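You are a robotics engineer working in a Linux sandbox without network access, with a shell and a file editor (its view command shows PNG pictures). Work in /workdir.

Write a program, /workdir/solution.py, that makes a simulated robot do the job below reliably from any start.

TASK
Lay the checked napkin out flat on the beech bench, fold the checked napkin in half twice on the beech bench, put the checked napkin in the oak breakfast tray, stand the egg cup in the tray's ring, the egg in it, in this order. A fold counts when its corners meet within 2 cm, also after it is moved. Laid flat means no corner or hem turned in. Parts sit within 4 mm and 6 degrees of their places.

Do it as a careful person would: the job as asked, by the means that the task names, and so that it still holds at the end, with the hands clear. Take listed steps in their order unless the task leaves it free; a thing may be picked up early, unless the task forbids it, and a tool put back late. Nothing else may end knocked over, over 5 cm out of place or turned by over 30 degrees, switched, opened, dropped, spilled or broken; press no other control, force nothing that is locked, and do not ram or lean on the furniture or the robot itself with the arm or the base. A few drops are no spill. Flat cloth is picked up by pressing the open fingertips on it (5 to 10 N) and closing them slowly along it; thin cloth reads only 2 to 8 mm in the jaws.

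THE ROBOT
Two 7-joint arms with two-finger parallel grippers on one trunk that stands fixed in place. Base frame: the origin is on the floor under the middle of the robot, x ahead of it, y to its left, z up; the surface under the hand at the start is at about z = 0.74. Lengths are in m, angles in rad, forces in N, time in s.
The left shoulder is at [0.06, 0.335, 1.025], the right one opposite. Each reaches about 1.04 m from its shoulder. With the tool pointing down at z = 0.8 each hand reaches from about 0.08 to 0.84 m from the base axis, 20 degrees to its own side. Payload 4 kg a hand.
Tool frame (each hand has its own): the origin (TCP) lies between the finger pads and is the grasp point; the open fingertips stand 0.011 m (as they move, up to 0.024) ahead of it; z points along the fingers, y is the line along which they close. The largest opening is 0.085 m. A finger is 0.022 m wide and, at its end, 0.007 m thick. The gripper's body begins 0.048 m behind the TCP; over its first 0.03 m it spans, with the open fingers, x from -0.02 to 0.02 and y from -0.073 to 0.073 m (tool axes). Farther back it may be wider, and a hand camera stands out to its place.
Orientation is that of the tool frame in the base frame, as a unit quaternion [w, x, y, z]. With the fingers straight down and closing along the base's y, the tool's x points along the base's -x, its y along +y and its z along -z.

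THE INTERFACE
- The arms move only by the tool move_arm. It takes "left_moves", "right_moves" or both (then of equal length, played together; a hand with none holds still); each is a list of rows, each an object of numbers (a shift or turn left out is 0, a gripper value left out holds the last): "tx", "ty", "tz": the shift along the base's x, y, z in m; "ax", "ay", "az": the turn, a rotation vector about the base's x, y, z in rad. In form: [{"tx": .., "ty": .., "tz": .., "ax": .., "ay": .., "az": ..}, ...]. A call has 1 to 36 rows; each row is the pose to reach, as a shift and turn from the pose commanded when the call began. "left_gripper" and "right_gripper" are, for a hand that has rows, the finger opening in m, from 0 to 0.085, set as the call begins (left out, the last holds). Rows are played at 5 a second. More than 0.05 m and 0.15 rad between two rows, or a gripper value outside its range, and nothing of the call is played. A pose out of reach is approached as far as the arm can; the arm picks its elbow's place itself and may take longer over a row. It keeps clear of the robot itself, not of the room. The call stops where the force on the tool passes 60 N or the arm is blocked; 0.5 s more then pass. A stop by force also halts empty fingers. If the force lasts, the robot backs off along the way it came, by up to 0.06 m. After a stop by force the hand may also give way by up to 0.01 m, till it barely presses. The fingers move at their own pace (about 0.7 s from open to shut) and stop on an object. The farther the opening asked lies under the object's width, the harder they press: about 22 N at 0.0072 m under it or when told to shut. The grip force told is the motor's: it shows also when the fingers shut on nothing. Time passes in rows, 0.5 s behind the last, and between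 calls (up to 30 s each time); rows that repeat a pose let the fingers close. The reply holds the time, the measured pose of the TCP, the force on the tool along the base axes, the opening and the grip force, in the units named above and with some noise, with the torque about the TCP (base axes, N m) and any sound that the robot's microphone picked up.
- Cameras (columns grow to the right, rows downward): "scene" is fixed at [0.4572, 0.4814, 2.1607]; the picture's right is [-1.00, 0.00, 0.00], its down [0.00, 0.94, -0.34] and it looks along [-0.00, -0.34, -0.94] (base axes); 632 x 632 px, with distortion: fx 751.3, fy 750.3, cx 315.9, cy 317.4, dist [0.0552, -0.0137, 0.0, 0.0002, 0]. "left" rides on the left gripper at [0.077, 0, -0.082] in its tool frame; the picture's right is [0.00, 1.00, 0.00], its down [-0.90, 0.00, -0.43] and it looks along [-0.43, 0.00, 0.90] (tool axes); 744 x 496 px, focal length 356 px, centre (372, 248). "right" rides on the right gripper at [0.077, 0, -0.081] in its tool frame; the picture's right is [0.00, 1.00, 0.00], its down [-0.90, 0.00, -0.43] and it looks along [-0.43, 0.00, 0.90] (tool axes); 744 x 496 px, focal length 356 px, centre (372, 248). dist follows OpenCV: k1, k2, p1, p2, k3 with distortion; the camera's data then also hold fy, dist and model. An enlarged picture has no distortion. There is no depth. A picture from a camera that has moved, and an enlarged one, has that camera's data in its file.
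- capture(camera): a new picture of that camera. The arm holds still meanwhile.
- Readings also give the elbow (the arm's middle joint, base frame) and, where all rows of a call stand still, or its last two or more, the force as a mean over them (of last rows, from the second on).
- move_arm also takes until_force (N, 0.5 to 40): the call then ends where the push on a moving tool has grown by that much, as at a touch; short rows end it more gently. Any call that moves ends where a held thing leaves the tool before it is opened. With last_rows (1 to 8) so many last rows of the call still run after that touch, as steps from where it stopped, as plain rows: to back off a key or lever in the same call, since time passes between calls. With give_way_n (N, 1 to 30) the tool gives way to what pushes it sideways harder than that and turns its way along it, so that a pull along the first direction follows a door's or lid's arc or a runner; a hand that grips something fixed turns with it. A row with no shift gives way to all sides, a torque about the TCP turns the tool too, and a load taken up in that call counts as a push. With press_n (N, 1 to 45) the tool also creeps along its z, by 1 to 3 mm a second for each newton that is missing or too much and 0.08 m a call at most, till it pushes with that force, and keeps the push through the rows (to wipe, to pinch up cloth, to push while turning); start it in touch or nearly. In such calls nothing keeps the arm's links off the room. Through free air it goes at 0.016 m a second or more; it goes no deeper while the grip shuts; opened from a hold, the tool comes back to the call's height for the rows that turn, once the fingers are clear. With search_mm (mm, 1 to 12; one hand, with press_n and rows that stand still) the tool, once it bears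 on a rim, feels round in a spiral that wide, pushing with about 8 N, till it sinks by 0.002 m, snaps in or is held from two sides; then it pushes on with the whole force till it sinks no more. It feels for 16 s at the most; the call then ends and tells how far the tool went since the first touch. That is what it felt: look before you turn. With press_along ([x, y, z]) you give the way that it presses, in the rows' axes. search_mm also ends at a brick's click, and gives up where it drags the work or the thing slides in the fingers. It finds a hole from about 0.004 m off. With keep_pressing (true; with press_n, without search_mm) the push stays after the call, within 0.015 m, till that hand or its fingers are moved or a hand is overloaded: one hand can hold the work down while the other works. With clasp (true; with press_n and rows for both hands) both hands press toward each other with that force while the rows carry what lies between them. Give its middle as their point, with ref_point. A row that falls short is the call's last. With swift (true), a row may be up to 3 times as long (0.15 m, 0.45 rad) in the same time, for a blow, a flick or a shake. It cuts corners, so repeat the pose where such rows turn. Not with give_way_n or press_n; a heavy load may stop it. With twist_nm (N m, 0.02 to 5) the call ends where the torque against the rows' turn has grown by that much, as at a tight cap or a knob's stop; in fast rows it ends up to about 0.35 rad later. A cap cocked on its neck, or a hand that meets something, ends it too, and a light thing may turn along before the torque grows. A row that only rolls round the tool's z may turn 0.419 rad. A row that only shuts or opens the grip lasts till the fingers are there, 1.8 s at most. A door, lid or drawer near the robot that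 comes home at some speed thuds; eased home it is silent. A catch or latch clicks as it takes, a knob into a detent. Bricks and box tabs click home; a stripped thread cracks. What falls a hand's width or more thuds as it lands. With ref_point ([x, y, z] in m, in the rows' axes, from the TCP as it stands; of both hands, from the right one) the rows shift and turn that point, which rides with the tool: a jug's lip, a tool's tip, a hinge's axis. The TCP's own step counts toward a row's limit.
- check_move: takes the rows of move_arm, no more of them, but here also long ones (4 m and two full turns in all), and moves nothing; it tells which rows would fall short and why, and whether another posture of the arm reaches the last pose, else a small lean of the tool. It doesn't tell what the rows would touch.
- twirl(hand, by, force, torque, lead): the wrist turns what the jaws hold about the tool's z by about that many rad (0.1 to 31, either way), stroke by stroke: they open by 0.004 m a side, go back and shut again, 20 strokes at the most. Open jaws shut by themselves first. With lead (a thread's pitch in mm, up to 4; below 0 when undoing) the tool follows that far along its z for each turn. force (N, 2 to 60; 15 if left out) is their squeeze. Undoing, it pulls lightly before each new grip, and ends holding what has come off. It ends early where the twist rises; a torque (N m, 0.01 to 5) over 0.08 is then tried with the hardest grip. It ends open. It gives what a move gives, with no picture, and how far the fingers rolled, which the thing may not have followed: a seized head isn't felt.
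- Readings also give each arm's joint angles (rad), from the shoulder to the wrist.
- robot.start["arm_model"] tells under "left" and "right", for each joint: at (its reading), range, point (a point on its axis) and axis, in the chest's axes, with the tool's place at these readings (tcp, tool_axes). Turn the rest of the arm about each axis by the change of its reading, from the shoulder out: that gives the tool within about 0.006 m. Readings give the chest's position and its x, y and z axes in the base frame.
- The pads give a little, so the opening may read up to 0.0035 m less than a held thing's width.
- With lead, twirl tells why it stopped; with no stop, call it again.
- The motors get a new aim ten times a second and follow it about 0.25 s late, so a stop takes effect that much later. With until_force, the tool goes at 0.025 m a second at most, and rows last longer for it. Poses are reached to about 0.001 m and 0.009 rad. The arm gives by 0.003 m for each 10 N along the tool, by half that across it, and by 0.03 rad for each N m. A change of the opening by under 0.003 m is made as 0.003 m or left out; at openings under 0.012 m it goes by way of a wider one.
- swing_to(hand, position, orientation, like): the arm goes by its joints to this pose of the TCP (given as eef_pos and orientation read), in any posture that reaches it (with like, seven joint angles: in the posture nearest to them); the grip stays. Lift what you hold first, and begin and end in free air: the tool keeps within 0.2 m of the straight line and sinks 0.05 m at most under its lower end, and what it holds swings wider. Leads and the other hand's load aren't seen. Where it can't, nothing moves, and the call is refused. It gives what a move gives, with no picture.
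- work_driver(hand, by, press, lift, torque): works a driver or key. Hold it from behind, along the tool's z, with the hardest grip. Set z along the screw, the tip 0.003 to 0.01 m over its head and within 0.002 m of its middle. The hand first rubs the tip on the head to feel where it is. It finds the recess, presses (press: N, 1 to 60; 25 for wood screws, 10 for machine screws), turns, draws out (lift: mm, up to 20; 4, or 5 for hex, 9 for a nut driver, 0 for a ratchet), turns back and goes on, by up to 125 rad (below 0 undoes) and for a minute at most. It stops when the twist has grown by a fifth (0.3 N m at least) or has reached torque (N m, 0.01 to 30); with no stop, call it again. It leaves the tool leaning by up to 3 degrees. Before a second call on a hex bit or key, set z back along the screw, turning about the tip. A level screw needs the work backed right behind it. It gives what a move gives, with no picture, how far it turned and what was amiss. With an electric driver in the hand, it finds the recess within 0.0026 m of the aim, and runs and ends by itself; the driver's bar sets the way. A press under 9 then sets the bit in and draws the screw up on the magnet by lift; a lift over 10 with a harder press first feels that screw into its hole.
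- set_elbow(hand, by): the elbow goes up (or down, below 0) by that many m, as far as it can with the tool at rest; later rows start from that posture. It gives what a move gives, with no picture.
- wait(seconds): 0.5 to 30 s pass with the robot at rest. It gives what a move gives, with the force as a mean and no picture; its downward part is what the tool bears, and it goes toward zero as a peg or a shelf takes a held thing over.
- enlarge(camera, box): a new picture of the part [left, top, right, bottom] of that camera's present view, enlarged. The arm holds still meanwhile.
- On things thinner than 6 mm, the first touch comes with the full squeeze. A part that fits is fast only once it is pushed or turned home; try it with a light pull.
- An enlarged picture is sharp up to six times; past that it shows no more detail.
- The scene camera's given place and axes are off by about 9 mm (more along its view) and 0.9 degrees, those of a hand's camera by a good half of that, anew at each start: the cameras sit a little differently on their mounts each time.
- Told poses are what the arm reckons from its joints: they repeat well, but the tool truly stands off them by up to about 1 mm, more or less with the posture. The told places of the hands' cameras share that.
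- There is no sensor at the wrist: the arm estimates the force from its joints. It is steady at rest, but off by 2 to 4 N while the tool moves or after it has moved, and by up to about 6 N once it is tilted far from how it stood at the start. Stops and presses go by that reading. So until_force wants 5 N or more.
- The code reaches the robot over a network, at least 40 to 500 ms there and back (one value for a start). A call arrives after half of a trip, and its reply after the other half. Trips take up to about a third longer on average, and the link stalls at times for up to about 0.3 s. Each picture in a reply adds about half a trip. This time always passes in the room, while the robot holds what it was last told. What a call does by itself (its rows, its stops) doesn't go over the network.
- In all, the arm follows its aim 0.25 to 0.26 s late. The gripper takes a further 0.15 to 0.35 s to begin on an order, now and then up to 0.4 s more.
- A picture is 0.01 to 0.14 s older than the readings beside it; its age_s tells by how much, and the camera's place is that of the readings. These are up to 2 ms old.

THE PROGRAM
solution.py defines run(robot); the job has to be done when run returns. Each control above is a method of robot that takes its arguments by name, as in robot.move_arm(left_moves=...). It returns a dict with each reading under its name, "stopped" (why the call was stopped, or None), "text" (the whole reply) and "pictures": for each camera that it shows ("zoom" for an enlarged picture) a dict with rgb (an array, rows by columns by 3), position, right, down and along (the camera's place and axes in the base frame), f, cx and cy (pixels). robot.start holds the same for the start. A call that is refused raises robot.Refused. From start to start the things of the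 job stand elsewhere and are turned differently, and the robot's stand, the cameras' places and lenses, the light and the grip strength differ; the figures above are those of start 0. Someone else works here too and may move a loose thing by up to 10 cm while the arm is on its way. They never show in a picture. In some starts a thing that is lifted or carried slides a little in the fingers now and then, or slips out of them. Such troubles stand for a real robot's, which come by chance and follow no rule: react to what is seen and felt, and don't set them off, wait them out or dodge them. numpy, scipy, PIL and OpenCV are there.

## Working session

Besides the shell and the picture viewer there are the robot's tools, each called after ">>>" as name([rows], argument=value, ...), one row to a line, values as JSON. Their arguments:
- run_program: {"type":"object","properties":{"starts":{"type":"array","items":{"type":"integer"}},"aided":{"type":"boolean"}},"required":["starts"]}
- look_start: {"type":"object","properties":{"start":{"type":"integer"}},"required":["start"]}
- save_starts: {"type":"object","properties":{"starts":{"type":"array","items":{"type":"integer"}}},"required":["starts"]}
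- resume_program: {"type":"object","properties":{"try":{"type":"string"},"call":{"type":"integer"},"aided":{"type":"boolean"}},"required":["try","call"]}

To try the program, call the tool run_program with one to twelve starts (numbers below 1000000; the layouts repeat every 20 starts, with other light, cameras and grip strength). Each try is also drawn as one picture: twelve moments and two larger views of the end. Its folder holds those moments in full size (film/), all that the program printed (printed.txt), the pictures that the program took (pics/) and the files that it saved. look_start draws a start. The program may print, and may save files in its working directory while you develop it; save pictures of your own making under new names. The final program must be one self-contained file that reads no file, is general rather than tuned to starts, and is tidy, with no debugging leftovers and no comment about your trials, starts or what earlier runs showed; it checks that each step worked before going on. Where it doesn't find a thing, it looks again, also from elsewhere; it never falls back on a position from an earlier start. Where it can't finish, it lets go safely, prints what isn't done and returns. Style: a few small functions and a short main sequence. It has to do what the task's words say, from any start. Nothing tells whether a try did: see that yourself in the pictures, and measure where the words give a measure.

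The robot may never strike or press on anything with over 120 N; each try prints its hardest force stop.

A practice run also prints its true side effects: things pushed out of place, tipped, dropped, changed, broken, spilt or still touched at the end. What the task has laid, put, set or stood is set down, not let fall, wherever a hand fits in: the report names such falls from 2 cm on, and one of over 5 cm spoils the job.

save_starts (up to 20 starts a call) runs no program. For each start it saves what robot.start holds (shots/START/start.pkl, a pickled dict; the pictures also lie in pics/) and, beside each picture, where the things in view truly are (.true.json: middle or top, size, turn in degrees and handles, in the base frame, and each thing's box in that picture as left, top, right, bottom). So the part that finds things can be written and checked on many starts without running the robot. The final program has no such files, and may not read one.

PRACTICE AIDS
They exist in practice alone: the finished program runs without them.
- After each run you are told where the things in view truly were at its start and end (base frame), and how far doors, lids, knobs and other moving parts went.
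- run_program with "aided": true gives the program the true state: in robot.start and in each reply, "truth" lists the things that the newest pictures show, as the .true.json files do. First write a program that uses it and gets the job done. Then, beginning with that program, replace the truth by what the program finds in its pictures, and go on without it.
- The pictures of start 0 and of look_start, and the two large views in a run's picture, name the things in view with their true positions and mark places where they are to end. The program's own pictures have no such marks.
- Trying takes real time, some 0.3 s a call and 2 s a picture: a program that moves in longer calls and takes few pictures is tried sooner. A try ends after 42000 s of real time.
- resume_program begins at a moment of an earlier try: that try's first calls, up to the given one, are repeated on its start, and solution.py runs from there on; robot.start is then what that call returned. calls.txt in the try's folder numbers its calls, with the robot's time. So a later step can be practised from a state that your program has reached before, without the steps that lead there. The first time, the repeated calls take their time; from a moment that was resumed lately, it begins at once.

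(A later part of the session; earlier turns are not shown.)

```bash
cd /workdir; ls; ls dev; cat dev/build.sh; cat dev/log.py; cat dev/x42.py; cat dev/x52.py; wc -l dev/p*.py
```

```text
__pycache__
dev
pics
runs
shots
solution.py
start0
act1.py
build.sh
cal.py
crop.py
e1.py
e10.py
e11.py
e2.py
e3.py
e4.py
e5.py
e6.py
e7.py
e8.py
e9.py
g.sh
ids.py
kin.py
last.sh
ld.py
lib0.py
lib1.py
lock
log.py
lp.py
m.py
mock.py
p1_v1.py
p1_v2.py
p1_vision.py
p2_arms.py
p3_fold.py
p3_fold_v1.py
p3_fold_v2.py
p3_napkin.py
p3_old.py
p3_v2.py
p3_v3.py
p3_v4.py
p3_v5.py
p3_v6.py
p3_v7.py
p4_egg.py
p5_main.py
sv.py
t1.py
t10.py
t11.py
t12.py
t13.py
t14.py
t15.py
t16.py
t17.py
t18.py
t19.py
t2.py
t20.py
t3.py
t4.py
t5.py
t6.py
t7.py
t8.py
t9.py
tops.py
vis.py
x1.py
x10.py
x11.py
x12.py
x13.py
x14.py
x15.py
x16.py
x17.py
x18.py
x19.py
x2.py
x20.py
x21.py
x22.py
x23.py
x24.py
x25.py
x26.py
x27.py
x28.py
x29.py
x3.py
x30.py
x31.py
x32.py
x33.py
x34.py
x35.py
x36.py
x37.py
x38.py
x39.py
x4.py
x40.py
x41.py
x42.py
x43.py
x44.py
x45.py
x46.py
x47.py
x48.py
x49.py
x5.py
x50.py
x51.py
x52.py
x6.py
x7.py
x8.py
x9.py
zm.py
zz.py
#!/bin/bash
cd /workdir; cat dev/p1_vision.py dev/p2_arms.py dev/p3_napkin.py dev/p3_fold.py dev/p4_egg.py dev/p5_main.py dev/log.py dev/$1.py > solution.py; python3 -c "import solution"


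# ================= DEV
import time, json, pickle, traceback
class Logged:
    def __init__(s, robot, limit=400):
        s.r = robot; s.start = robot.start; s.Refused = robot.Refused; s.n = 0; s.t0 = time.time(); s.log = open('log.txt', 'w'); s.limit = limit; s.held = False
        s.truth = {t['name'] + ('' if 'centre' in t else ' top'): t for t in robot.start.get('truth') or []}; s.t = robot.start['time_s']; s.tb = s.t
    def __getattr__(s, name):
        def call(**k):
            if s.t - s.tb > s.limit: raise SystemError('time limit')
            r = getattr(s.r, name)(**k); s.n += 1; s.t = r.get('time_s') or s.t
            extra = [l for l in r['text'].split('\n') if not l.startswith(('left_', 'right_', 'chest', 'time_s', 'left joints', 'right joints', 'stopped in', 'stops so far'))]
            fr = [f.name for f in traceback.extract_stack()[:-1] if f.filename.endswith('solution.py') and f.name not in ('play', 'run', 'wrapped')]
            args = {a: (len(v) if isinstance(v, list) and a.endswith('moves') else v) for a, v in k.items()}
            s.log.write(f"[{s.n}] {'>'.join(fr[-3:])} t={s.t} real={time.time()-s.t0:.0f} {args} {(r.get('stopped') or '')[:90]} " + ' | '.join(f"{h[0]} {r[h+'_eef_pos']} F{r[h+'_contact_force']} o{r[h+'_opening']} g{r[h+'_grip_force']} q7 {r[h+'_joint angles'][6]}" for h in HANDS if h+'_eef_pos' in r) + str(extra if 'left_eef_pos' in r and extra else '') + '\n')
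            if 'left_eef_pos' in r and (extra or r.get('stopped') and 'lower' not in fr): print(f'  [{s.n}]', fr[-3:], (r.get('stopped') or '')[:70], extra)
            held = any(r.get(h + '_grip_force', 0) > 8 and r[h + '_opening'] > 0.03 for h in HANDS)
            for t in r.get('truth') or []:
                key = t['name'] + ('' if 'centre' in t else ' top'); old = s.truth.get(key); s.truth[key] = t
                if t['name'] == 'checked napkin': s.log.write(f"      NAPKIN {(np.array(t['own_corners'])*1000).round().astype(int).tolist()} {t['lies_open']} {t['top_z']}\n")
                elif old and 'centre' in t and norm(np.subtract(old['centre'], t['centre'])) > 0.003 and not s.held and not held: print(f'  [{s.n}] MOVED', key, old['centre'], t['centre'], t.get('tilt'))
            s.log.flush(); s.held = held if 'left_eef_pos' in r else s.held
            return r
        return call
    def nap(s, tag=''):
        t = s.truth.get('checked napkin')
        if not t: print(f'[{s.n}] t={s.t}', tag); return
        K = np.array(t['own_corners']); D = norm(K[:, None] - K)
        sides = (norm(K - np.roll(K, 1, 0)) * 1000).round().astype(int).tolist()
        print(f'[{s.n}] t={s.t}', tag, (K * 1000).round().astype(int).tolist(), 'sides', sides, f'max {D.max()*1000:.0f}', t['lies_open'], t['top_z'])

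def traced(name, after=None):
    f = globals()[name]
    def wrapped(*a, **k):
        if not after: print('  >', name)
        out = f(*a, **k)
        if after: after(out)
        return out
    globals()[name] = wrapped

def describe(c):
    tips = c.four_tips(); s = f'seen {c.area/NAPKIN**2:.2f}'
    if tips and c.area > 0.85 * NAPKIN ** 2:
        xy = np.array([t.xy for t in tips]); s += f' m{min(t.match for t in tips):.2f} {(norm(xy-np.roll(xy,-1,0))*1000).round().astype(int).tolist()} h{min(c.hem_match(a,b) for a,b in zip(tips,tips[1:]+tips[:1])):.2f}'
    t = R.truth.get('checked napkin')
    if t and t['lies_open'] > 0.85: k = K(); s += f" | {t['lies_open']} {(norm(k - np.roll(k, 1, 0)) * 1000).round().astype(int).tolist()} {t['top_z']}"
    print(f'[{R.n}] t={R.t:.0f}', s.replace(', ', ' '), end=' ')

def begin(robot, limit=400):
    global R, START
    import os
    R = Logged(robot, limit); START = int(os.getcwd().split('start')[-1]) if 'start' in os.getcwd() else 0
    traced('survey', describe)
    for n in ('fetch',): traced(n)
    return R

def slot():
    import os
    for k in range(200):
        try: os.mkdir(f'/workdir/dev/lock/{k}'); return k
        except FileExistsError: pass

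SITES = {100: ((0.5, 0.321, 0.007), (0.404, -0.342, 0)), 89: ((0.455, 0.272, 0.014), (0.342, -0.404, -0.04)), 114: ((0.399, 0.371, 0), (0.302, -0.287, -0.14)), 80: ((0.506, 0.321, 0.007), (0.404, -0.341, 0))}
def resumed(robot, tray=None, board=None, limit=400):
    begin(robot, limit)
    if tray is None and START in SITES: tray, board = SITES[START]
    r = R.wait(seconds=0.5)
    if r['left_opening'] < 0.03 or r['right_opening'] < 0.03: Arms.swing = lambda *a: None
    R.start = dict(r, pictures={h: R.capture(camera=h)['pictures'][h] for h in HANDS})
    if tray is None:
        arms = Arms(R); site = Site(arms); print('site', [tuple(np.r_[f.xy, f.turn].round(3).tolist()) for f in (site.tray, site.board)]); return arms, site
    site = Site.__new__(Site); it = iter([Frame(np.array(f[:2]), f[2], 1) for f in (tray, board)])
    globals()['locate'], keep = (lambda *a: next(it)), locate
    arms = Arms(R); site.__init__(arms); globals()['locate'] = keep
    return arms, site

def K():
    if "checked napkin" not in R.truth: R.truth["checked napkin"] = dict(own_corners=np.zeros((4, 3)), lies_open=0, top_z=0)
    return np.array(R.truth['checked napkin']['own_corners'])

def rel(tag, arms=None):
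    k = K(); m = k.mean(0)
    if arms or norm(k[:, None] - k).max() < 0.1:
        c = np.array(R.truth['checked napkin'].get('centre', m)); d = along(c[:2] - m[:2]); a = bearing(d) + np.pi / 4
        k = (k - m) @ np.array([[*unit(a), 0], [*left_of(unit(a)), 0], [0, 0, 1]]).T + m
    print(f'[{R.n}]', tag, mm(k - np.r_[m[:2], BENCH]), f'max {norm(k[:, None] - k).max()*1000:.0f}', 'top', mm(R.truth['checked napkin']['top_z'] - BENCH), mm(m[:2]) if not arms else '')

def mm(v): return str((np.array(v) * 1000).round().astype(int).tolist()).replace(', ', ' ').replace('] [', '|').replace('[[', '[').replace(']]', ']')

def zoom(hands=HANDS):
    for h in hands: R.enlarge(camera=h, box=[252, 190, 492, 380])


def tell(tag, arms, K0):
    print(f'[{R.n}]', tag, mm(K() - K0), [arms.opening(h) for h in HANDS])

def pairs(tag):
    k = K(); p = sorted(norm(k[:, None] - k)[np.triu_indices(4, 1)] * 1000)
    print(f'[{R.n}] t={R.t:.0f} {tag}', np.round(p[:2] if p[-1] > 200 else p[-1:]).astype(int).tolist())

def dev(robot, limit):
    begin(robot, limit); g = globals(); f = g['spread']
    def spread(arms, site, cloth, steps):
        try: f(arms, site, cloth, steps)
        finally: print('  ', steps[-1])
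    g['spread'] = spread
    traced('see_strip', lambda c: pairs('FOLD1')); traced('put_in_tray', lambda c: pairs('TRAY'))
    traced('locate', lambda fr: R.t > 60 and fr.match < 0.75 and print('match', round(fr.match, 2)))

job = run
def run(robot):
    dev(robot, 900)
    try: job(R)
    except SystemError as e: print('END', e)

def run(robot):
    dev(robot, 230); g = globals(); f = g['draw_out']
    def draw_out(arms, *a):
        v = f(arms, *a); print('T', v.tail(arms.aim['right'][:2])[1], end=' '); return v
    g['draw_out'] = draw_out
    try: arms = Arms(R); lay_flat(arms, Site(arms)); print('FLAT')
    except SystemError as e: print('END', e)
   387 dev/p1_v1.py
   392 dev/p1_v2.py
   411 dev/p1_vision.py
   174 dev/p2_arms.py
   182 dev/p3_fold.py
   127 dev/p3_fold_v1.py
   162 dev/p3_fold_v2.py
   376 dev/p3_napkin.py
   325 dev/p3_old.py
   343 dev/p3_v2.py
   451 dev/p3_v3.py
   384 dev/p3_v4.py
   420 dev/p3_v5.py
   318 dev/p3_v6.py
   366 dev/p3_v7.py
   132 dev/p4_egg.py
    18 dev/p5_main.py
  4968 total
```

```bash
cd /workdir; cat dev/p1_vision.py
```

```text
"""Spread and fold the napkin, lay it in the tray, then set the egg cup in its ring and the egg in the cup."""
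from collections import namedtuple
from contextlib import suppress

import cv2
import numpy as np
from scipy import ndimage
from scipy.optimize import least_squares
from scipy.spatial.transform import Rotation

HANDS = ('left', 'right')
SIDE = {'left': 1, 'right': -1}
BENCH = 0.74                    # height of the bench top
NAPKIN = 0.374                  # side of the napkin as it lies
CHECK = 0.03                    # period of its stripes
HEM = 0.01                      # width of the stripe along each hem
TRAY = np.array([0.32, 0.244, 0.762])      # length and width inside the rim, and the rim's height
TRAY_FLOOR = 0.746
PLACE = 0.038                   # from the tray's middle to that of the part which its ring leaves free
RIM = 0.008                     # thickness of the tray's rim
BOARD = np.array([0.11, 0.2, 0.75])
OPEN = 0.085                    # widest opening of the jaws
TIP = 0.024                     # how far the shut fingertips stand ahead of the TCP


# ---------------------------------------------------------------- geometry

def unit(angle):
    return np.array([np.cos(angle), np.sin(angle)])


def bearing(v):
    return np.arctan2(v[1], v[0])


def wrap(angle, mid=0.0, period=2 * np.pi):
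    return mid + (angle - mid + period / 2) % period - period / 2


def norm(v):
    return np.linalg.norm(v, axis=-1)


def along(v):
    return v / norm(v)[..., None]


def left_of(v):
    return v[..., ::-1] * [-1, 1]


def lifted(xy, z):
    xy = np.asarray(xy, float)
    return np.concatenate([xy, np.broadcast_to(z, xy.shape[:-1])[..., None]], -1)


# ---------------------------------------------------------------- pictures

def axes(pic):
    return np.array([pic['right'], pic['down'], pic['along']])


def project(pic, points):
    q = (points - pic['position']) @ axes(pic).T
    return q[..., :2] / np.maximum(q[..., 2:], 1e-3) * pic['f'] + [pic['cx'], pic['cy']]


def pixels(image, px):
    return ndimage.map_coordinates(image, [px[..., 1] - 0.5, px[..., 0] - 0.5], order=1, mode='nearest')


def remounted(pic, fix):
    """The picture with its camera shifted by fix[:3] and turned by fix[3:], in the camera's own axes."""
    right, down, ahead = Rotation.from_rotvec(fix[3:] @ axes(pic)).apply(axes(pic))
    return dict(pic, position=pic['position'] + fix[:3] @ axes(pic), right=right, down=down, along=ahead)


def mount_error(pic, to_base):
    """How a hand camera truly sits, from the edges of the open finger pads in its picture."""
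    edges = [((0.0111, 0.0438, -0.022), (0.0111, 0.0438, 0.008), (0, 1, 0)),
             ((-0.0111, 0.0425, -0.019), (-0.0111, 0.0425, 0.007), (-1, 0, 0)),
             ((-0.007, 0.0425, 0.011), (0.007, 0.0425, 0.011), (0, 0, 1))]
    model = np.array([np.linspace((a, n), (b, n), 14) * [1, s, 1] for s in (1, -1) for a, b, n in edges])
    points = to_base(model[:, :, 0].reshape(-1, 3))
    px = project(pic, points)
    normal = along(left_of(np.gradient(px.reshape(6, -1, 2), axis=1).reshape(-1, 2)))
    brighter = project(pic, to_base((model[:, :, 0] + 0.001 * model[:, :, 1]).reshape(-1, 3))) - px
    normal *= np.sign(np.sum(normal * brighter, 1))[:, None]
    grey = pic['rgb'].astype(np.float32).mean(-1)
    shifts = np.mgrid[-12:12.1:0.75, -12:12.1:0.75, -24:25:2].reshape(3, -1).T / 1000
    q, n = project(pic, points[::2] - (shifts @ axes(pic))[:, None]), 2.5 * normal[::2]
    soft = cv2.GaussianBlur(np.log(grey + 4), (0, 0), 1.5)
    fix = np.r_[shifts[np.argmax(np.tanh(3 * (pixels(soft, q + n) - pixels(soft, q - n))).mean(1))], 0, 0, 0]
    grey, n = cv2.GaussianBlur(grey, (0, 0), 0.7), normal[:, None]
    for reach in (4, 2.5):
        q = project(remounted(pic, fix), points)[:, None] + np.arange(-reach, reach, 0.1)[:, None] * n
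        found = q[np.arange(len(q)), np.argmax(pixels(grey, q + n) - pixels(grey, q - n), 1)]
        fix = least_squares(lambda f: np.r_[np.sum((project(remounted(pic, f), points) - found) * normal, 1), f[3:] / 0.004],
                            fix, loss='soft_l1', f_scale=0.5, x_scale=1e-3).x
    return fix


def past_fingers(pic, to_base, opening=OPEN):
    """Mask of the pixels that the fingers leave free."""
    free, shut = np.ones(pic['rgb'].shape[:2], np.uint8), 1 - opening / OPEN
    sections = [(0.0125, 0.0125, 0.0415, 0.052), (-0.005, 0.013, 0.0415, 0.059), (-0.04, 0.02, 0.0415, 0.078)]
    for side in (1, -1):
        box = np.array([(s * x, side * (y - 0.0415 * shut), z + 0.013 * shut) for z, x, *ys in sections for y in ys for s in (1, -1)])
        cv2.fillConvexPoly(free, cv2.convexHull(project(pic, to_base(box)).astype(np.int32)), 0)
    free[int(project(pic, to_base(np.array([0.0, 0, -0.018])))[1]):] = 0
    return free


class Top:
    """A picture redrawn as seen from straight above, on the plane at height z: rows run along x, columns along y."""

    def __init__(self, pic, centre, half, z=BENCH + 0.002, res=0.001):
        self.res, self.origin = res, np.asarray(centre[:2]) - half
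        n = int(2 * half / res)
        px = project(pic, lifted(self.xy(np.mgrid[:n, :n].transpose(1, 2, 0)), z)).astype(np.float32) - 0.5
        self.seen = cv2.remap(pic['free'], px, None, cv2.INTER_NEAREST) > 0
        self.seen[[0, -1]] = self.seen[:, [0, -1]] = False
        self.rgb = cv2.remap(np.ascontiguousarray(pic['rgb']), px, None, cv2.INTER_LINEAR, borderMode=cv2.BORDER_REPLICATE)
        self.log = np.log(cv2.GaussianBlur(self.rgb.astype(np.float32), (0, 0), 0.8) + 4)
        r, g, b = self.log.transpose(2, 0, 1)
        self.red, self.tan, self.light = r - g, g - b, (r + g + b) / 3

    def xy(self, ij):
        return self.origin + np.asarray(ij) * self.res

    def at(self, image, xy):
        ij = (xy - self.origin) / self.res
        return ndimage.map_coordinates(image.astype(np.float32), [ij[..., 0], ij[..., 1]], order=1, mode='nearest')


def blur(image, sigma):
    return cv2.GaussianBlur(image.astype(np.float32), (0, 0), sigma)


def disc(radius):
    return cv2.getStructuringElement(cv2.MORPH_ELLIPSE, (2 * max(1, round(radius)) + 1,) * 2)


def grow(mask, radius):
    return cv2.dilate(mask.astype(np.uint8), disc(radius)) > 0


def shrink(mask, radius):
    return cv2.erode(mask.astype(np.uint8), disc(radius)) > 0


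def biggest(mask, weight):
    labels, n = ndimage.label(mask)
    return labels == 1 + np.argmax(ndimage.sum(weight, labels, range(1, n + 1))) if n else mask


# ---------------------------------------------------------------- seeing the napkin

Corner = namedtuple('Corner', 'xy back ahead index match')    # back and ahead: its two sides, going anticlockwise
Hem = namedtuple('Hem', 'ends ways sense tip mate')           # a stretch from a corner on, its ways run anticlockwise


def napkin_mask(top):
    mm = 0.001 / top.res
    lit = top.seen & (top.light > 3.2)
    if not lit.any():
        return None
    redder = top.red - top.tan
    checks = lit & (redder > max(0.5, np.percentile(redder[lit], 20) + 0.6)) & (top.red > 0.55)
    checks = grow(shrink(checks, 1.5 * mm), 1.5 * mm)
    near = biggest(grow(checks, 24 * mm), checks)
    checks &= near
    if checks.sum() < 600 * mm * mm:
        return None
    core = shrink(grow(checks, 24 * mm), 25 * mm)
    cloth = np.median(top.tan[core])
    around = grow(near, 15 * mm) & ~near & top.seen & (top.tan > cloth + 0.12)
    wood = np.median(top.tan[around]) if around.any() else cloth + 0.3
    sure = near & top.seen & (blur(top.tan, 1.5 * mm) < cloth + 0.25 * (wood - cloth)) | core
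    sure = biggest(grow(shrink(sure, 2 * mm), 2 * mm), checks)
    rim = grow(sure, 8 * mm) & ~grow(sure, 3 * mm) & top.seen
    wood = (blur(np.minimum(top.tan, wood) * rim, 8 * mm) + 0.01 * wood) / (blur(rim, 8 * mm) + 0.01)
    mask = grow(sure, 6 * mm) & top.seen & (top.tan < (cloth + wood) / 2) | shrink(sure, 2 * mm)
    white, red = np.percentile(redder[core], (10, 90))
    dyed = redder > white + 0.2 * (red - white)
    bright = top.light * blur(core, 12 * mm) > blur((top.light - 0.12) * core, 12 * mm)
    plain = grow(shrink(mask & (bright | dyed), mm), mm)
    mask = mask & shrink(grow(plain, 12 * mm), 11 * mm) | grow(checks, 3 * mm) & dyed & top.seen
    mask &= grow(shrink(mask, 2 * mm), 3 * mm)
    return ndimage.binary_fill_holes(biggest(mask, checks))


def outline(top, mask):
    """The mask's border, anticlockwise, one point a millimetre."""
    c = max(cv2.findContours(mask.astype(np.uint8), cv2.RETR_EXTERNAL, cv2.CHAIN_APPROX_NONE)[0], key=len)[:, 0, ::-1]
    c = ndimage.gaussian_filter1d(top.xy(c), 1.5, axis=0, mode='wrap')
    if np.sum(left_of(c) * np.roll(c, -1, 0)) < 0:
        c = c[::-1]
    c = c - 0.5 * top.res * left_of(along(np.roll(c, -2, 0) - np.roll(c, 2, 0) + 1e-9))
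    c = np.vstack([c, c[:1]])
    s = np.r_[0, np.cumsum(norm(np.diff(c, axis=0)))]
    return np.stack([np.interp(np.arange(0, s[-1], 0.001), s, k) for k in c.T], 1)


def stripes(depth):
    """The pattern at a depth from a hem: 1 in the hem's own colour, -1 in the other."""
    return np.clip(2 * np.sin((HEM - depth) * 2 * np.pi / CHECK), -1, 1)


def standard(v):
    v = v - v.mean(-1, keepdims=True)
    return v / (norm(v)[..., None] + 1e-6)


class Cloth:
    """The napkin in one picture: its outline, its corners and its stripes."""

    def __init__(self, top, mask):
        self.top, self.mask, self.dye = top, mask, np.exp(-top.red)
        self.edge = outline(top, mask)
        self.centre = (self.edge.min(0) + self.edge.max(0)) / 2
        self.whole = top.seen[grow(mask, 10)].all()
        self.area = mask.sum() * top.res ** 2
        n = len(self.edge)
        back, ahead = along(np.roll(self.edge, 30, 0) - self.edge), along(np.roll(self.edge, -30, 0) - self.edge)
        bend = np.where(np.sum(left_of(ahead) * back, 1) > 0, np.sum(back * ahead, 1), -1)
        tips = [i for i in range(n) if bend[i] > -0.65 and bend[i] == bend[np.arange(i - 25, i + 26) % n].max()]
        in_sight = shrink(top.seen, 7)
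        self.tips = [self.corner_at(i) for i in tips if top.at(in_sight, self.piece(i - 30, i + 30)).all()]
        self.way = along(ndimage.gaussian_filter1d(self.edge, 12, axis=0, order=1, mode='wrap'))
        depth = np.arange(0.002, 0.033, 0.001)
        band = top.at(self.dye, self.edge[:, None] + depth[:, None] * left_of(self.way)[:, None])
        self.hemlike = standard(ndimage.uniform_filter1d(band, 30, axis=0, mode='wrap')) @ standard(stripes(depth))

    def piece(self, i, j):
        return self.edge[np.arange(i, j) % len(self.edge)]

    def corner_at(self, i):
        """A tip of the outline, and how well its stripes match those at a true corner."""
        sides = self.piece(i - 42, i - 6)[::-1], self.piece(i + 7, i + 43)
        back, ahead = (along(np.polyfit(np.arange(36), s, 1)[0]) for s in sides)
        lengths = np.linalg.lstsq(np.stack([back, -ahead], 1), sides[1].mean(0) - sides[0].mean(0), rcond=None)[0]
        xy = sides[0].mean(0) + lengths[0] * back
        u, v = np.mgrid[0.003:0.048:0.0015, 0.003:0.048:0.0015].reshape(2, -1)
        grid = xy + u[:, None] * back + v[:, None] * ahead
        if norm(xy - self.edge[i]) > 0.012:
            return Corner(self.edge[i], back, ahead, i, 0.0)
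        dye = standard(self.top.at(self.dye, grid))
        return Corner(xy, back, ahead, i, np.sqrt(2) * min(abs(dye @ standard(stripes(d))) for d in (u, v)))

    def promise(self, tip):
        """How likely a tip is a free corner: true to the pattern, crisp and far out."""
        offsets = [(self.piece(tip.index + i, tip.index + i + 35) - tip.xy) @ left_of(side) for i, side in ((-35, tip.back), (0, tip.ahead))]
        return tip.match - min(0.5, 250 * np.sqrt(np.mean(np.square(offsets)))) + 12 * norm(tip.xy - self.edge.mean(0))

    def hem_match(self, a, b):
        """How well the stripes along the outline from corner a to corner b match a hem, at the worst place."""
        match = self.hemlike[np.arange(a.index + 30, a.index + (b.index - a.index) % len(self.edge) - 30) % len(self.edge)]
        return max(match.min(), -match.max()) if len(match) > 70 else 0.0

    def hems(self):
        """The long stretches of hem that run straight from a tip."""
        found = []
        for tip in self.tips:
            for sense, side in ((1, tip.ahead), (-1, tip.back)):
                i = (tip.index + sense * np.arange(40, 345)) % len(self.edge)
                match = self.hemlike[i] * np.sign(self.hemlike[i[0]])
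                n = np.argmin(np.r_[(match > 0.3) & (sense * self.way[i] @ side > 0.8), False])
                if n < 190 or match[:n].mean() < 0.62:
                    continue
                ways = self.way[i[0]], self.way[i[n - 15]]
                end = self.edge[i[n - 1]] + 0.015 * sense * ways[1]
                mate = self.tip_near(end, 0.03) if n > 280 else None
                found.append(Hem((tip.xy, mate.xy if mate else end), ways, sense, tip, mate))
        return found

    def four_tips(self, facing=0.0):
        """The tips at the corners of the box; None if one is lacking."""
        tips = [self.tip_near(xy, 0.05) for xy in self.box(facing)]
        return tips if all(tips) else None

    def box(self, facing=0.0):
        """The corners of the least rectangle round the outline, anticlockwise from the near left one."""
        box = cv2.boxPoints(cv2.minAreaRect(self.edge.astype(np.float32))).astype(float)
        return np.array(sorted(box, key=lambda xy: wrap(bearing(xy - box.mean(0)) - facing, 1.5 * np.pi)))

    def extent(self):
        """How far the dyed stripes reach along and across those of the top layer."""
        redder = self.top.red - self.top.tan
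        white, red = np.percentile(redder[shrink(self.mask, 10)], (10, 90))
        dyed = grow(shrink(self.mask & (redder > white + 0.17 * (red - white)), 1.5), 1.5)
        return np.ptp(self.top.xy(np.argwhere(dyed)) @ self.weave(), axis=0)

    def weave(self):
        """The two directions of the top layer's stripes, as columns."""
        gx, gy = np.gradient(blur(self.dye, 2))
        way = unit(np.angle(np.sum((gx + 1j * gy)[shrink(self.mask, 25)] ** 4)) / 4)
        return np.array([way, left_of(way)]).T

    def curled_at(self, xy):
        """Whether an edge runs aslant the stripes near xy, as where the top layer's corner is turned over."""
        slopes = np.stack(np.gradient(blur(self.top.light, 0.8)), -1) @ self.weave()
        inside = shrink(self.mask, 6)
        slant, far = blur(abs(slopes).min(-1) * shrink(self.mask, 3), 4)[inside], norm(self.top.xy(np.argwhere(inside)) - xy)
        return slant[far < 0.045].max(initial=0) > 1.8 * np.percentile(slant[(far > 0.05) & (far < 0.11)], 90)

    def tail(self, held):
        """The outline's farthest point from `held`; if that is a true corner, also how many mm of hem lead up to it."""
        i = np.argmax(norm(self.edge - held))
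        tip = self.tip_near(self.edge[i], 0.02)
        if tip is None or tip.match < 0.8 or abs(tip.back @ tip.ahead) > 0.3:
            return i, 0
        return tip.index, 30 + np.argmin(np.r_[abs(self.hemlike[(tip.index - np.arange(30, 130)) % len(self.edge)]) > 0.45, False])

    def tip_near(self, xy, reach):
        return min((t for t in self.tips if norm(t.xy - xy) < reach), key=lambda t: norm(t.xy - xy), default=None)

    def stripe_phase(self, xy, direction, depths=(0.008, 0.038)):
        """Distance from xy, a point on the outline, along its direction to the nearest middle of a red stripe."""
        s = np.arange(-0.04, 0.0401, 0.001)
        band = xy + s[:, None, None] * direction + np.arange(*depths, 0.001)[:, None] * left_of(direction)
        weight = np.exp(-0.5 * (s / 0.015) ** 2)[:, None] * self.top.at(shrink(self.mask & self.top.seen, 2), band)
        k = np.broadcast_to(2 * np.pi / CHECK * s[:, None], weight.shape)
        rows = np.concatenate([np.stack([np.cos(k), np.sin(k)], -1), np.broadcast_to(np.eye(k.shape[1]), k.shape + k.shape[1:])], -1)
        root = np.sqrt(weight).ravel()
        c = np.linalg.lstsq(rows.reshape(root.size, -1) * root[:, None], -self.top.at(self.dye, band).ravel() * root, rcond=None)[0]
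        return bearing(c) * CHECK / (2 * np.pi)


def see_napkin(pic, centre, half, res=0.001, height=0.002):
    top = Top(pic, centre, half, BENCH + height, res)
    mask = napkin_mask(top)
    return None if mask is None else Cloth(top, mask)


# ---------------------------------------------------------------- seeing the tray and the board

Frame = namedtuple('Frame', 'xy turn match')


def rectangle(size, frame):
    ex = unit(frame.turn)
    return frame.xy + np.array([(1, 1), (-1, 1), (-1, -1), (1, -1)]) * size[:2] / 2 @ np.array([ex, left_of(ex)])


def depth_in(size, frame, xy):
    """How far a point lies inside a rectangle; below 0 outside it."""
    return cv2.pointPolygonTest(rectangle(size, frame).astype(np.float32), tuple(map(float, xy)), True)


def find_rectangle(pic, size, centre, half, step):
    """Where the light steps up (or down, below 0) going out over all four sides of a rectangle of this size."""
    best = Frame(np.asarray(centre, float), 0.0, 0.0)
    for res, turns in ((0.003, np.arange(-0.7, 0.71, 0.035)), (0.001, np.arange(-0.035, 0.036, 0.007))):
        top = Top(pic, best.xy, half, size[2], res)
        light = np.where(top.seen, top.light, np.nan)
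        a, b, n = round(size[0] / 2 / res), round(size[1] / 2 / res), len(light)
        found = []
        for turn in best.turn + turns:
            warp = cv2.getRotationMatrix2D((n / 2, n / 2), -np.degrees(turn), 1)
            gx, gy = np.tanh(np.nan_to_num(np.gradient(cv2.warpAffine(light, warp, (n, n), borderValue=np.nan))) / step)
            gx, gy = ndimage.uniform_filter1d(gx, 2 * b, 1), ndimage.uniform_filter1d(gy, 2 * a, 0)
            score = (gx[2 * a:, b:-b] - gx[:-2 * a, b:-b] + gy[a:-a, 2 * b:] - gy[a:-a, :-2 * b]) / 4
            i, j = (np.unravel_index(np.argmax(score), score.shape) + np.array([a, b]) - n / 2) * res
            found.append(Frame(top.xy(n / 2) + i * unit(turn) + j * left_of(unit(turn)), turn, float(score.max())))
        best, half = max(found, key=lambda f: f.match), max(size[:2]) / 2 + 0.02
    return best


def rim_offset(pic, xy, across):
    """How far from xy, going `across`, the middle of the rim's top lies: a band lighter than both its sides."""
    top = Top(pic, xy, 0.07, TRAY[2], 0.0005)
    offsets = np.arange(-0.01, 0.0101, 0.0005)
    lines = xy + offsets[:, None, None] * across + np.linspace(-0.04, 0.04, 40)[:, None] * left_of(across)
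    steps = [np.subtract(*(top.at(top.light, lines + side * (RIM / 2 + d) * across).mean(1) for d in (-0.001, 0.001))) for side in (1, -1)]
    return offsets[np.argmax(np.tanh(np.divide(steps, 0.15)).sum(0))]


def jut_past(pic, xy, across):
    """How far the napkin's stripes reach from xy on the rim, going `across`."""
    top = Top(pic, xy, 0.07, TRAY[2] + 0.002, 0.0005)
    offsets, s = np.arange(-0.005, 0.04, 0.0005), np.linspace(-CHECK, CHECK, 60, endpoint=False)
    lines = top.at(top.red, xy + offsets[:, None, None] * across + s[:, None] * left_of(across))
    return offsets[np.argmax(abs(lines @ np.exp(2j * np.pi * s / CHECK)) / len(s) < 0.035)]


# ---------------------------------------------------------------- seeing the round things

# level: height of the widest circle over the foot; hue: weights of the red, tan and light by which it stands out;
# hold: height of the fingertips on it; early: how much too soon the hand may be stopped when it is set in its place
Round = namedtuple('Round', 'name radius level hue hold early')
CUP = Round('egg cup', 0.025, 0.042, (-0.5, -0.5, 0), 0.022, 0.004)
EGG = Round('egg', 0.0215, 0.026, (2, 0.7, 0.15), 0.016, 0.009)
RING = Round('ring', 0.03, 0.01, (-0.6, 0.6, 0.15), None, None)
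Circle = namedtuple('Circle', 'xy match')


def find_circle(pic, thing, centre, half, floor):
    """The middle of a round thing that stands at height floor: where its hue steps down all round."""
    for res, gap, step in ((0.0015, 0.003, 0.05), (0.0004, 0.0012, 0.15)):
        top = Top(pic, centre, half + thing.radius + gap, floor + thing.level, res)
        hue = blur(np.dot(np.stack([top.red, top.tan, top.light], -1), thing.hue), 0.0006 / res)
        hue[~top.seen | grow(shrink(top.red - top.tan > 0.45, 0.002 / res), 0.008 / res)] = np.nan
        ways = unit(np.arange(48) * np.pi / 24).T
        steps = (np.subtract(*(np.roll(hue, np.rint(-r / res * way).astype(int), (0, 1)) for r in (thing.radius - gap, thing.radius + gap)))
                 for way in ways)
        edge = int((thing.radius + gap) / res)
        score = sum(np.nan_to_num(np.tanh(s / step)) for s in steps)[edge:-edge, edge:-edge] / len(ways)
        centre = top.xy(np.add(np.unravel_index(np.argmax(score), score.shape), edge))
        match, half = score.max() if res > 0.001 else match, 0.004
    return Circle(centre, match)
```

```bash
cd /workdir; cat dev/p2_arms.py dev/p4_egg.py dev/p5_main.py
```

```text
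# ---------------------------------------------------------------- moving the arms

class Trouble(Exception):
    """A step did not go as planned."""


def pose(xy, height, heading=0.0, lean=(0, 0)):
    """Place of the shut fingertips over the bench, bearing of the camera's side, and the fingers' lean to x and y."""
    return np.array([xy[0], xy[1], BENCH + height, heading, *lean], float)


def raised(p, by):
    return p + [0, 0, by, 0, 0, 0]


def moved(p, by):
    return p + [by[0], by[1], 0, 0, 0, 0]


def attitude(p):
    return Rotation.from_rotvec([p[5], -p[4], 0]) * Rotation.from_euler('xz', [np.pi, p[3]])


def behind(p, distance):
    return p[:3] - distance * attitude(p).apply([0, 0, 1])


def shoulder(hand):
    return np.array([0.06, SIDE[hand] * 0.335, 1.025])


def reaches(hand, p, margin=0.0):
    return 0.235 + margin < norm(behind(p, TIP + 0.31) - shoulder(hand)) < 0.71 - margin


def leaned(hand, p, way=None):
    """The pose, with the fingers leaning (only along way, if given) as far as the arm's reach needs."""
    way = along(p[:2] - shoulder(hand)[:2]) if way is None else way
    tries = (p + [0, 0, 0, 0, *(sign * lean * way)] for lean in np.arange(0, 1.1, 0.02) for sign in (1, -1))
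    return next((q for q in tries if reaches(hand, q)), p)


def round_shoulder(hand, a, b):
    """A pose half-way from a to b; where that way passes too near the shoulder, one that leads round it."""
    way = np.linspace(a, b, 21)
    wrists = np.array([behind(p, TIP + 0.31) for p in way]) - shoulder(hand)
    i = np.argmin(norm(wrists))
    return moved(way[i], (0.27 - norm(wrists[i, :2])) * along(wrists[i, :2])) if norm(wrists[i]) < 0.234 else way[10]


def easy(hand, xy, heading, period=2 * np.pi):
    """The heading, as the wrist takes it with the least twist."""
    return wrap(heading, bearing(xy - shoulder(hand)[:2]) - 0.3 * SIDE[hand], period)


def above(xy, height):
    """A pose from which the hand's camera looks down on xy; it keeps back from the wall shelf."""
    x = min(xy[0] - 0.07, 0.5)
    return pose((x, xy[1]), height, 0, (0.28 + (xy[0] - 0.07 - x) / (height + 0.15), 0))


def parked(hand):
    return pose((0.42, SIDE[hand] * 0.48), 0.28)


class Arms:
    """Both arms and their cameras, worked by poses."""

    def __init__(self, robot):
        self.robot, self.reply = robot, robot.start
        self.aim = {h: self.pose(h) for h in HANDS}
        self.grip = {h: OPEN for h in HANDS}
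        self.mount = {h: mount_error(robot.start['pictures'][h], self.to_base(h)) for h in HANDS}
        for hand in HANDS:
            if self.reply[hand + '_joint angles'][2] > 0:
                self.swing(hand, parked(hand))

    def attitude(self, hand):
        return Rotation.from_quat(np.roll(self.reply[hand + '_orientation'], -1))

    def to_base(self, hand):
        return lambda points: self.attitude(hand).apply(points) + self.reply[hand + '_eef_pos']

    def pose(self, hand):
        down = self.attitude(hand).apply([0, 0, 1])
        p = np.r_[self.to_base(hand)([0, 0, TIP]), 0, np.arccos(np.clip(-down[2], -1, 1)) * unit(bearing(down))]
        forearm = bearing(behind(p, TIP + 0.31) - self.reply[hand + '_elbow'])
        heading = -(attitude(p).inv() * self.attitude(hand)).as_rotvec()[2]
        p[3] = wrap(heading, forearm - SIDE[hand] * self.reply[hand + '_joint angles'][6])
        return p

    def opening(self, hand):
        return self.reply[hand + '_opening']

    def holds(self, hand):
        return self.opening(hand) > self.grip[hand] + (0.0015 if self.grip[hand] else 0.0007)

    def row(self, hand, p):
        shift = behind(p, TIP) - behind(self.aim[hand], TIP)
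        turn = (attitude(p) * attitude(self.aim[hand]).inv()).as_rotvec()
        return dict(zip(('tx', 'ty', 'tz', 'ax', 'ay', 'az'), np.r_[shift, turn].tolist()))

    def play(self, paths, grip=None, **mode):
        if grip is not None:
            self.grip.update({h: float(grip) for h in paths})
            mode.update({h + '_gripper': float(grip) for h in paths})
        for i in range(0, len(next(iter(paths.values()))), 36):
            self.reply = self.robot.move_arm(**{h + '_moves': [self.row(h, p) for p in path[i:i + 36]]
                                                for h, path in paths.items()}, **mode)
            self.aim.update({h: raised(self.pose(h), -0.0003 * mode.get('press_n', 0)) for h in paths})
            if 'until_force' in mode:
                return
            if self.reply['stopped']:
                raise Trouble(self.reply['stopped'])
            for hand, path in paths.items():
                goal = path[:i + 36][-1]
                if 'press_n' not in mode and norm(self.aim[hand][:3] - goal[:3]) > 0.012 + 0.25 * (goal[2] - BENCH):
                    raise Trouble('a hand fell short of its place')

    def go(self, goals, grip=None, step=0.045, rest=0, **mode):
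        """Move each hand named in goals in straight lines through its poses."""
        ways = {h: np.array([self.aim[h]] + [leaned(h, p) for p in np.atleast_2d(g)]) for h, g in goals.items()}
        legs = np.diff(list(ways.values()), axis=1)
        turning = abs(legs[..., 3]) + norm(legs[..., 4:])
        rows = np.maximum((norm(legs[..., :3]) + TIP * norm(legs[..., 4:])) / step, turning / 0.145).max(0)
        marks = np.r_[0, np.cumsum(np.maximum(1, np.ceil(rows)))]
        times = np.arange(1, marks[-1] + 1 + rest)
        self.play({h: np.stack([np.interp(times, marks, k) for k in way.T], 1) for h, way in ways.items()}, grip, **mode)

    def still(self, hands, rows=1, grip=None, **mode):
        self.play({h: [self.aim[h]] * rows for h in hands}, grip, **mode)

    def lift(self, hands, by, grip=None, step=0.025):
        self.go({h: raised(self.aim[h], by) for h in hands}, grip, step)

    def travel(self, goals, grip=OPEN):
        """Go through free air: rise first, keep off the shoulder, and come down only at the end."""
        def route(hand, start, goal):
            level = max(min(start[2], goal[2]), BENCH + 0.1)
            a, b = (raised(p, max(0, level - p[2])) for p in (start, goal))
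            return [a, round_shoulder(hand, a, b), b, goal]
        self.go({h: route(h, self.aim[h], p) for h, p in goals.items()}, grip, rest=1)

    def swing(self, hand, p):
        """Go to a pose by the joints, into the usual posture."""
        like = [-0.15, 0.3, -0.5, 1.55, 0.15, 1.33, -SIDE[hand] * p[3] - 0.3]
        try:
            self.reply = self.robot.swing_to(hand=hand, position=behind(p, TIP).tolist(), like=list(map(float, like)),
                                             orientation=np.roll(attitude(p).as_quat(), 1).tolist())
        except self.robot.Refused as refusal:
            raise Trouble(str(refusal))
        self.aim[hand] = self.pose(hand)

    def park(self, hands):
        """Open these hands and take them out of the way, by the joints where straight lines will not do."""
        for hand in sorted(hands, key=lambda h: -self.aim[h][2]):
            try:
                self.still([hand], 1, max(0.04, self.grip[hand]))
                self.lift([hand], 0.05)
                self.travel({hand: parked(hand)})
            except Trouble:
                self.swing(hand, parked(hand))

    def look(self, hand):
        pic = remounted(self.robot.capture(camera=hand)['pictures'][hand], self.mount[hand])
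        return dict(pic, free=past_fingers(pic, self.to_base(hand), self.opening(hand)))

    def look_at(self, xy, height, hand=None):
        """A picture of a place on the bench, with the other hand out of the way."""
        hand = hand or ('left' if xy[1] > 0.02 else 'right')
        self.travel({h: above(xy, height) if h == hand else parked(h) for h in HANDS})
        return self.look(hand)


# ---------------------------------------------------------------- the egg cup and the egg

CLEAR = 0.072                   # height over the bench at which a carried thing's foot clears the egg
SEEN = 0.8                      # match from which a circle is believed
IN_CUP = TRAY_FLOOR + 0.02      # height of the egg's foot in the cup


def floor_at(site, xy):
    return BOARD[2] if depth_in(BOARD, site.board, xy) > -0.003 else TRAY_FLOOR if depth_in(TRAY, site.tray, xy) > 0 else BENCH


def search(arms, site, thing, guess):
    """Roughly where a round thing stands; where it is not near the guess, the rest of the bench is looked over."""
    for xy in (guess, site.board.xy, site.middle, site.tray.xy, site.board.xy + (0.2, 0), site.board.xy + (0, -0.15)):
        seen = find_circle(arms.look_at(xy, 0.24), thing, xy, 0.2, floor_at(site, xy))
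        if seen.match > SEEN:
            return seen.xy
    raise Trouble(f'the {thing.name} is not in sight')


def standing_back(p):
    """The pose from which the camera looks nearly straight down on what is under p."""
    return moved(p, -(0.055 + 0.04 * norm(p[4:])) * unit(p[3]))


def stance(hand, xy, lean):
    """A pose over xy with this lean, from which the hand can look and go down; None if it has none."""
    for heading in bearing(xy - shoulder(hand)[:2]) + SIDE[hand] * np.array([0, -0.5, 0.5, -1, 1, -1.5]):
        p = pose(xy, CLEAR + 0.028, heading, lean * unit(heading))
        if all(reaches(hand, q, 0.012) for q in (p, raised(p, -CLEAR), standing_back(p))):
            return p


def carrier(start, goal):
    """The hand that can carry a thing upright from start to goal with the least lean, and that lean."""
    for lean in np.arange(0, 0.8, 0.03):
        for hand in HANDS:
            if all(stance(hand, xy, lean) is not None for xy in (start, goal)):
                return hand, lean
    raise Trouble('no hand reaches both places')


def sight(arms, hand, p, thing, floor):
    """Where a round thing near p stands, as seen from straight above."""
    for _ in range(3):
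        arms.travel({hand: standing_back(p)}, None)
        seen = find_circle(arms.look(hand), thing, p[:2], 0.11, floor)
        if seen.match < SEEN:
            break
        if norm(seen.xy - p[:2]) < 0.015:
            return seen.xy
        p = np.r_[seen.xy, p[2:]]
    raise Trouble(f'the {thing.name} is not where it was')


def grasp(arms, site, hand, p, thing):
    """Take the thing near p and lift it; gives the height of the fingertips over its foot."""
    arms.travel({h: standing_back(p) if h == hand else parked(h) for h in HANDS})
    xy = sight(arms, hand, p, thing, floor_at(site, p[:2]))
    floor, hold, width = floor_at(site, xy), thing.hold + 0.011 * norm(p[4:]), 2 * thing.radius
    low = np.r_[xy, floor + hold, p[3:]]
    if not reaches(hand, low):
        raise Trouble(f'the {thing.name} was moved')
    arms.go({hand: np.r_[xy, p[2:]]}, width + 0.021, rest=2)
    arms.go({hand: low}, until_force=9)
    seen = find_circle(arms.look(hand), thing, xy, 0.03, floor)
    if norm(arms.aim[hand][:3] - low[:3]) > 0.005 or seen.match < 0.4 or norm(seen.xy - xy) > 0.007:
        raise Trouble(f'the {thing.name} is not between the fingers')
    arms.go({hand: low}, width + 0.008)
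    arms.still([hand], 3, width - 0.008)
    arms.go({hand: [raised(low, 0.02), raised(low, BENCH + CLEAR - floor)]}, step=0.02)
    if not arms.holds(hand):
        raise Trouble(f'the {thing.name} is not in the hand')
    return hold


def lower(arms, hand, xy, height):
    """Lower the held thing at xy until it is borne. Gives how far over that height the fingertips then stand."""
    low = np.r_[xy, height, arms.aim[hand][3:]]
    arms.go({hand: [np.r_[xy, arms.aim[hand][2:]], raised(low, 0.028)]}, step=0.02, rest=2)
    arms.go({hand: raised(low, -0.01)}, step=0.003, until_force=5)
    return arms.aim[hand][2] - height


def let_go(arms, hand):
    width = arms.opening(hand)
    for more in (0.004, 0.018):
        arms.still([hand], 2, min(OPEN, width + more))
    arms.lift([hand], 0.08)


def set_aside(arms, site):
    """Bring the hands up, and stand what one of them holds at the free place. Gives that place, if one did."""
    arms.go({h: raised(p, max(0, BENCH + 0.1 - p[2])) for h, p in arms.aim.items()}, step=0.025)
    xy = site.middle - (0.08, 0)
    for hand in filter(arms.holds, HANDS):
        arms.travel({hand: np.r_[xy, arms.aim[hand][2:]]}, None)
        lower(arms, hand, xy, BENCH + 0.02)
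        let_go(arms, hand)
        return xy


def stand_in(arms, site, thing, holder, goal, foot, known=None):
    """Stand the thing in its holder near goal. Gives where the hand let go of it.

    `known` is such a place for the holder itself; it is truer than sight as long as the two agree.
    """
    start = site.board.xy
    for _ in range(6):
        try:
            start = search(arms, site, thing, start)
            hand, lean = carrier(start, goal)
            hold = grasp(arms, site, hand, stance(hand, start, lean), thing)
            over = stance(hand, goal, lean)
            goal = sight(arms, hand, over, holder, TRAY_FLOOR)
            if not arms.holds(hand):
                raise Trouble(f'the {thing.name} slipped')
            xy = known if known is not None and norm(known - goal) < 0.004 else goal
            if lower(arms, hand, xy, foot + hold) > thing.early:
                raise Trouble(f'the {thing.name} is borne too high')
            placed, start = arms.aim[hand][:2], goal
            let_go(arms, hand)
            if norm(sight(arms, hand, np.r_[goal, over[2:]], thing, foot) - goal) > 0.006:
                raise Trouble(f'the {thing.name} does not sit in the {holder.name}')
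            return placed
        except Trouble as trouble:
            print(f'placing the {thing.name}:', trouble)
            aside = set_aside(arms, site)
            start = start if aside is None else aside
    raise Trouble(f'the {thing.name} would not go into the {holder.name}')


# ---------------------------------------------------------------- the job

def run(robot):
    arms = Arms(robot)
    undone = ['the napkin folded in the tray', 'the egg cup in its ring', 'the egg in the cup']
    try:
        serve_napkin(arms, Site(arms))
        undone.pop(0)
        site = Site(arms)
        cup = stand_in(arms, site, CUP, RING, search(arms, site, RING, site.tray.xy), TRAY_FLOOR)
        undone.pop(0)
        stand_in(arms, site, EGG, CUP, cup, IN_CUP, cup)
    except Trouble as trouble:
        print(f'Stopped, as {trouble}. Not done: ' + ', '.join(undone) + '.')
    with suppress(Trouble):
        arms.park(HANDS)
```

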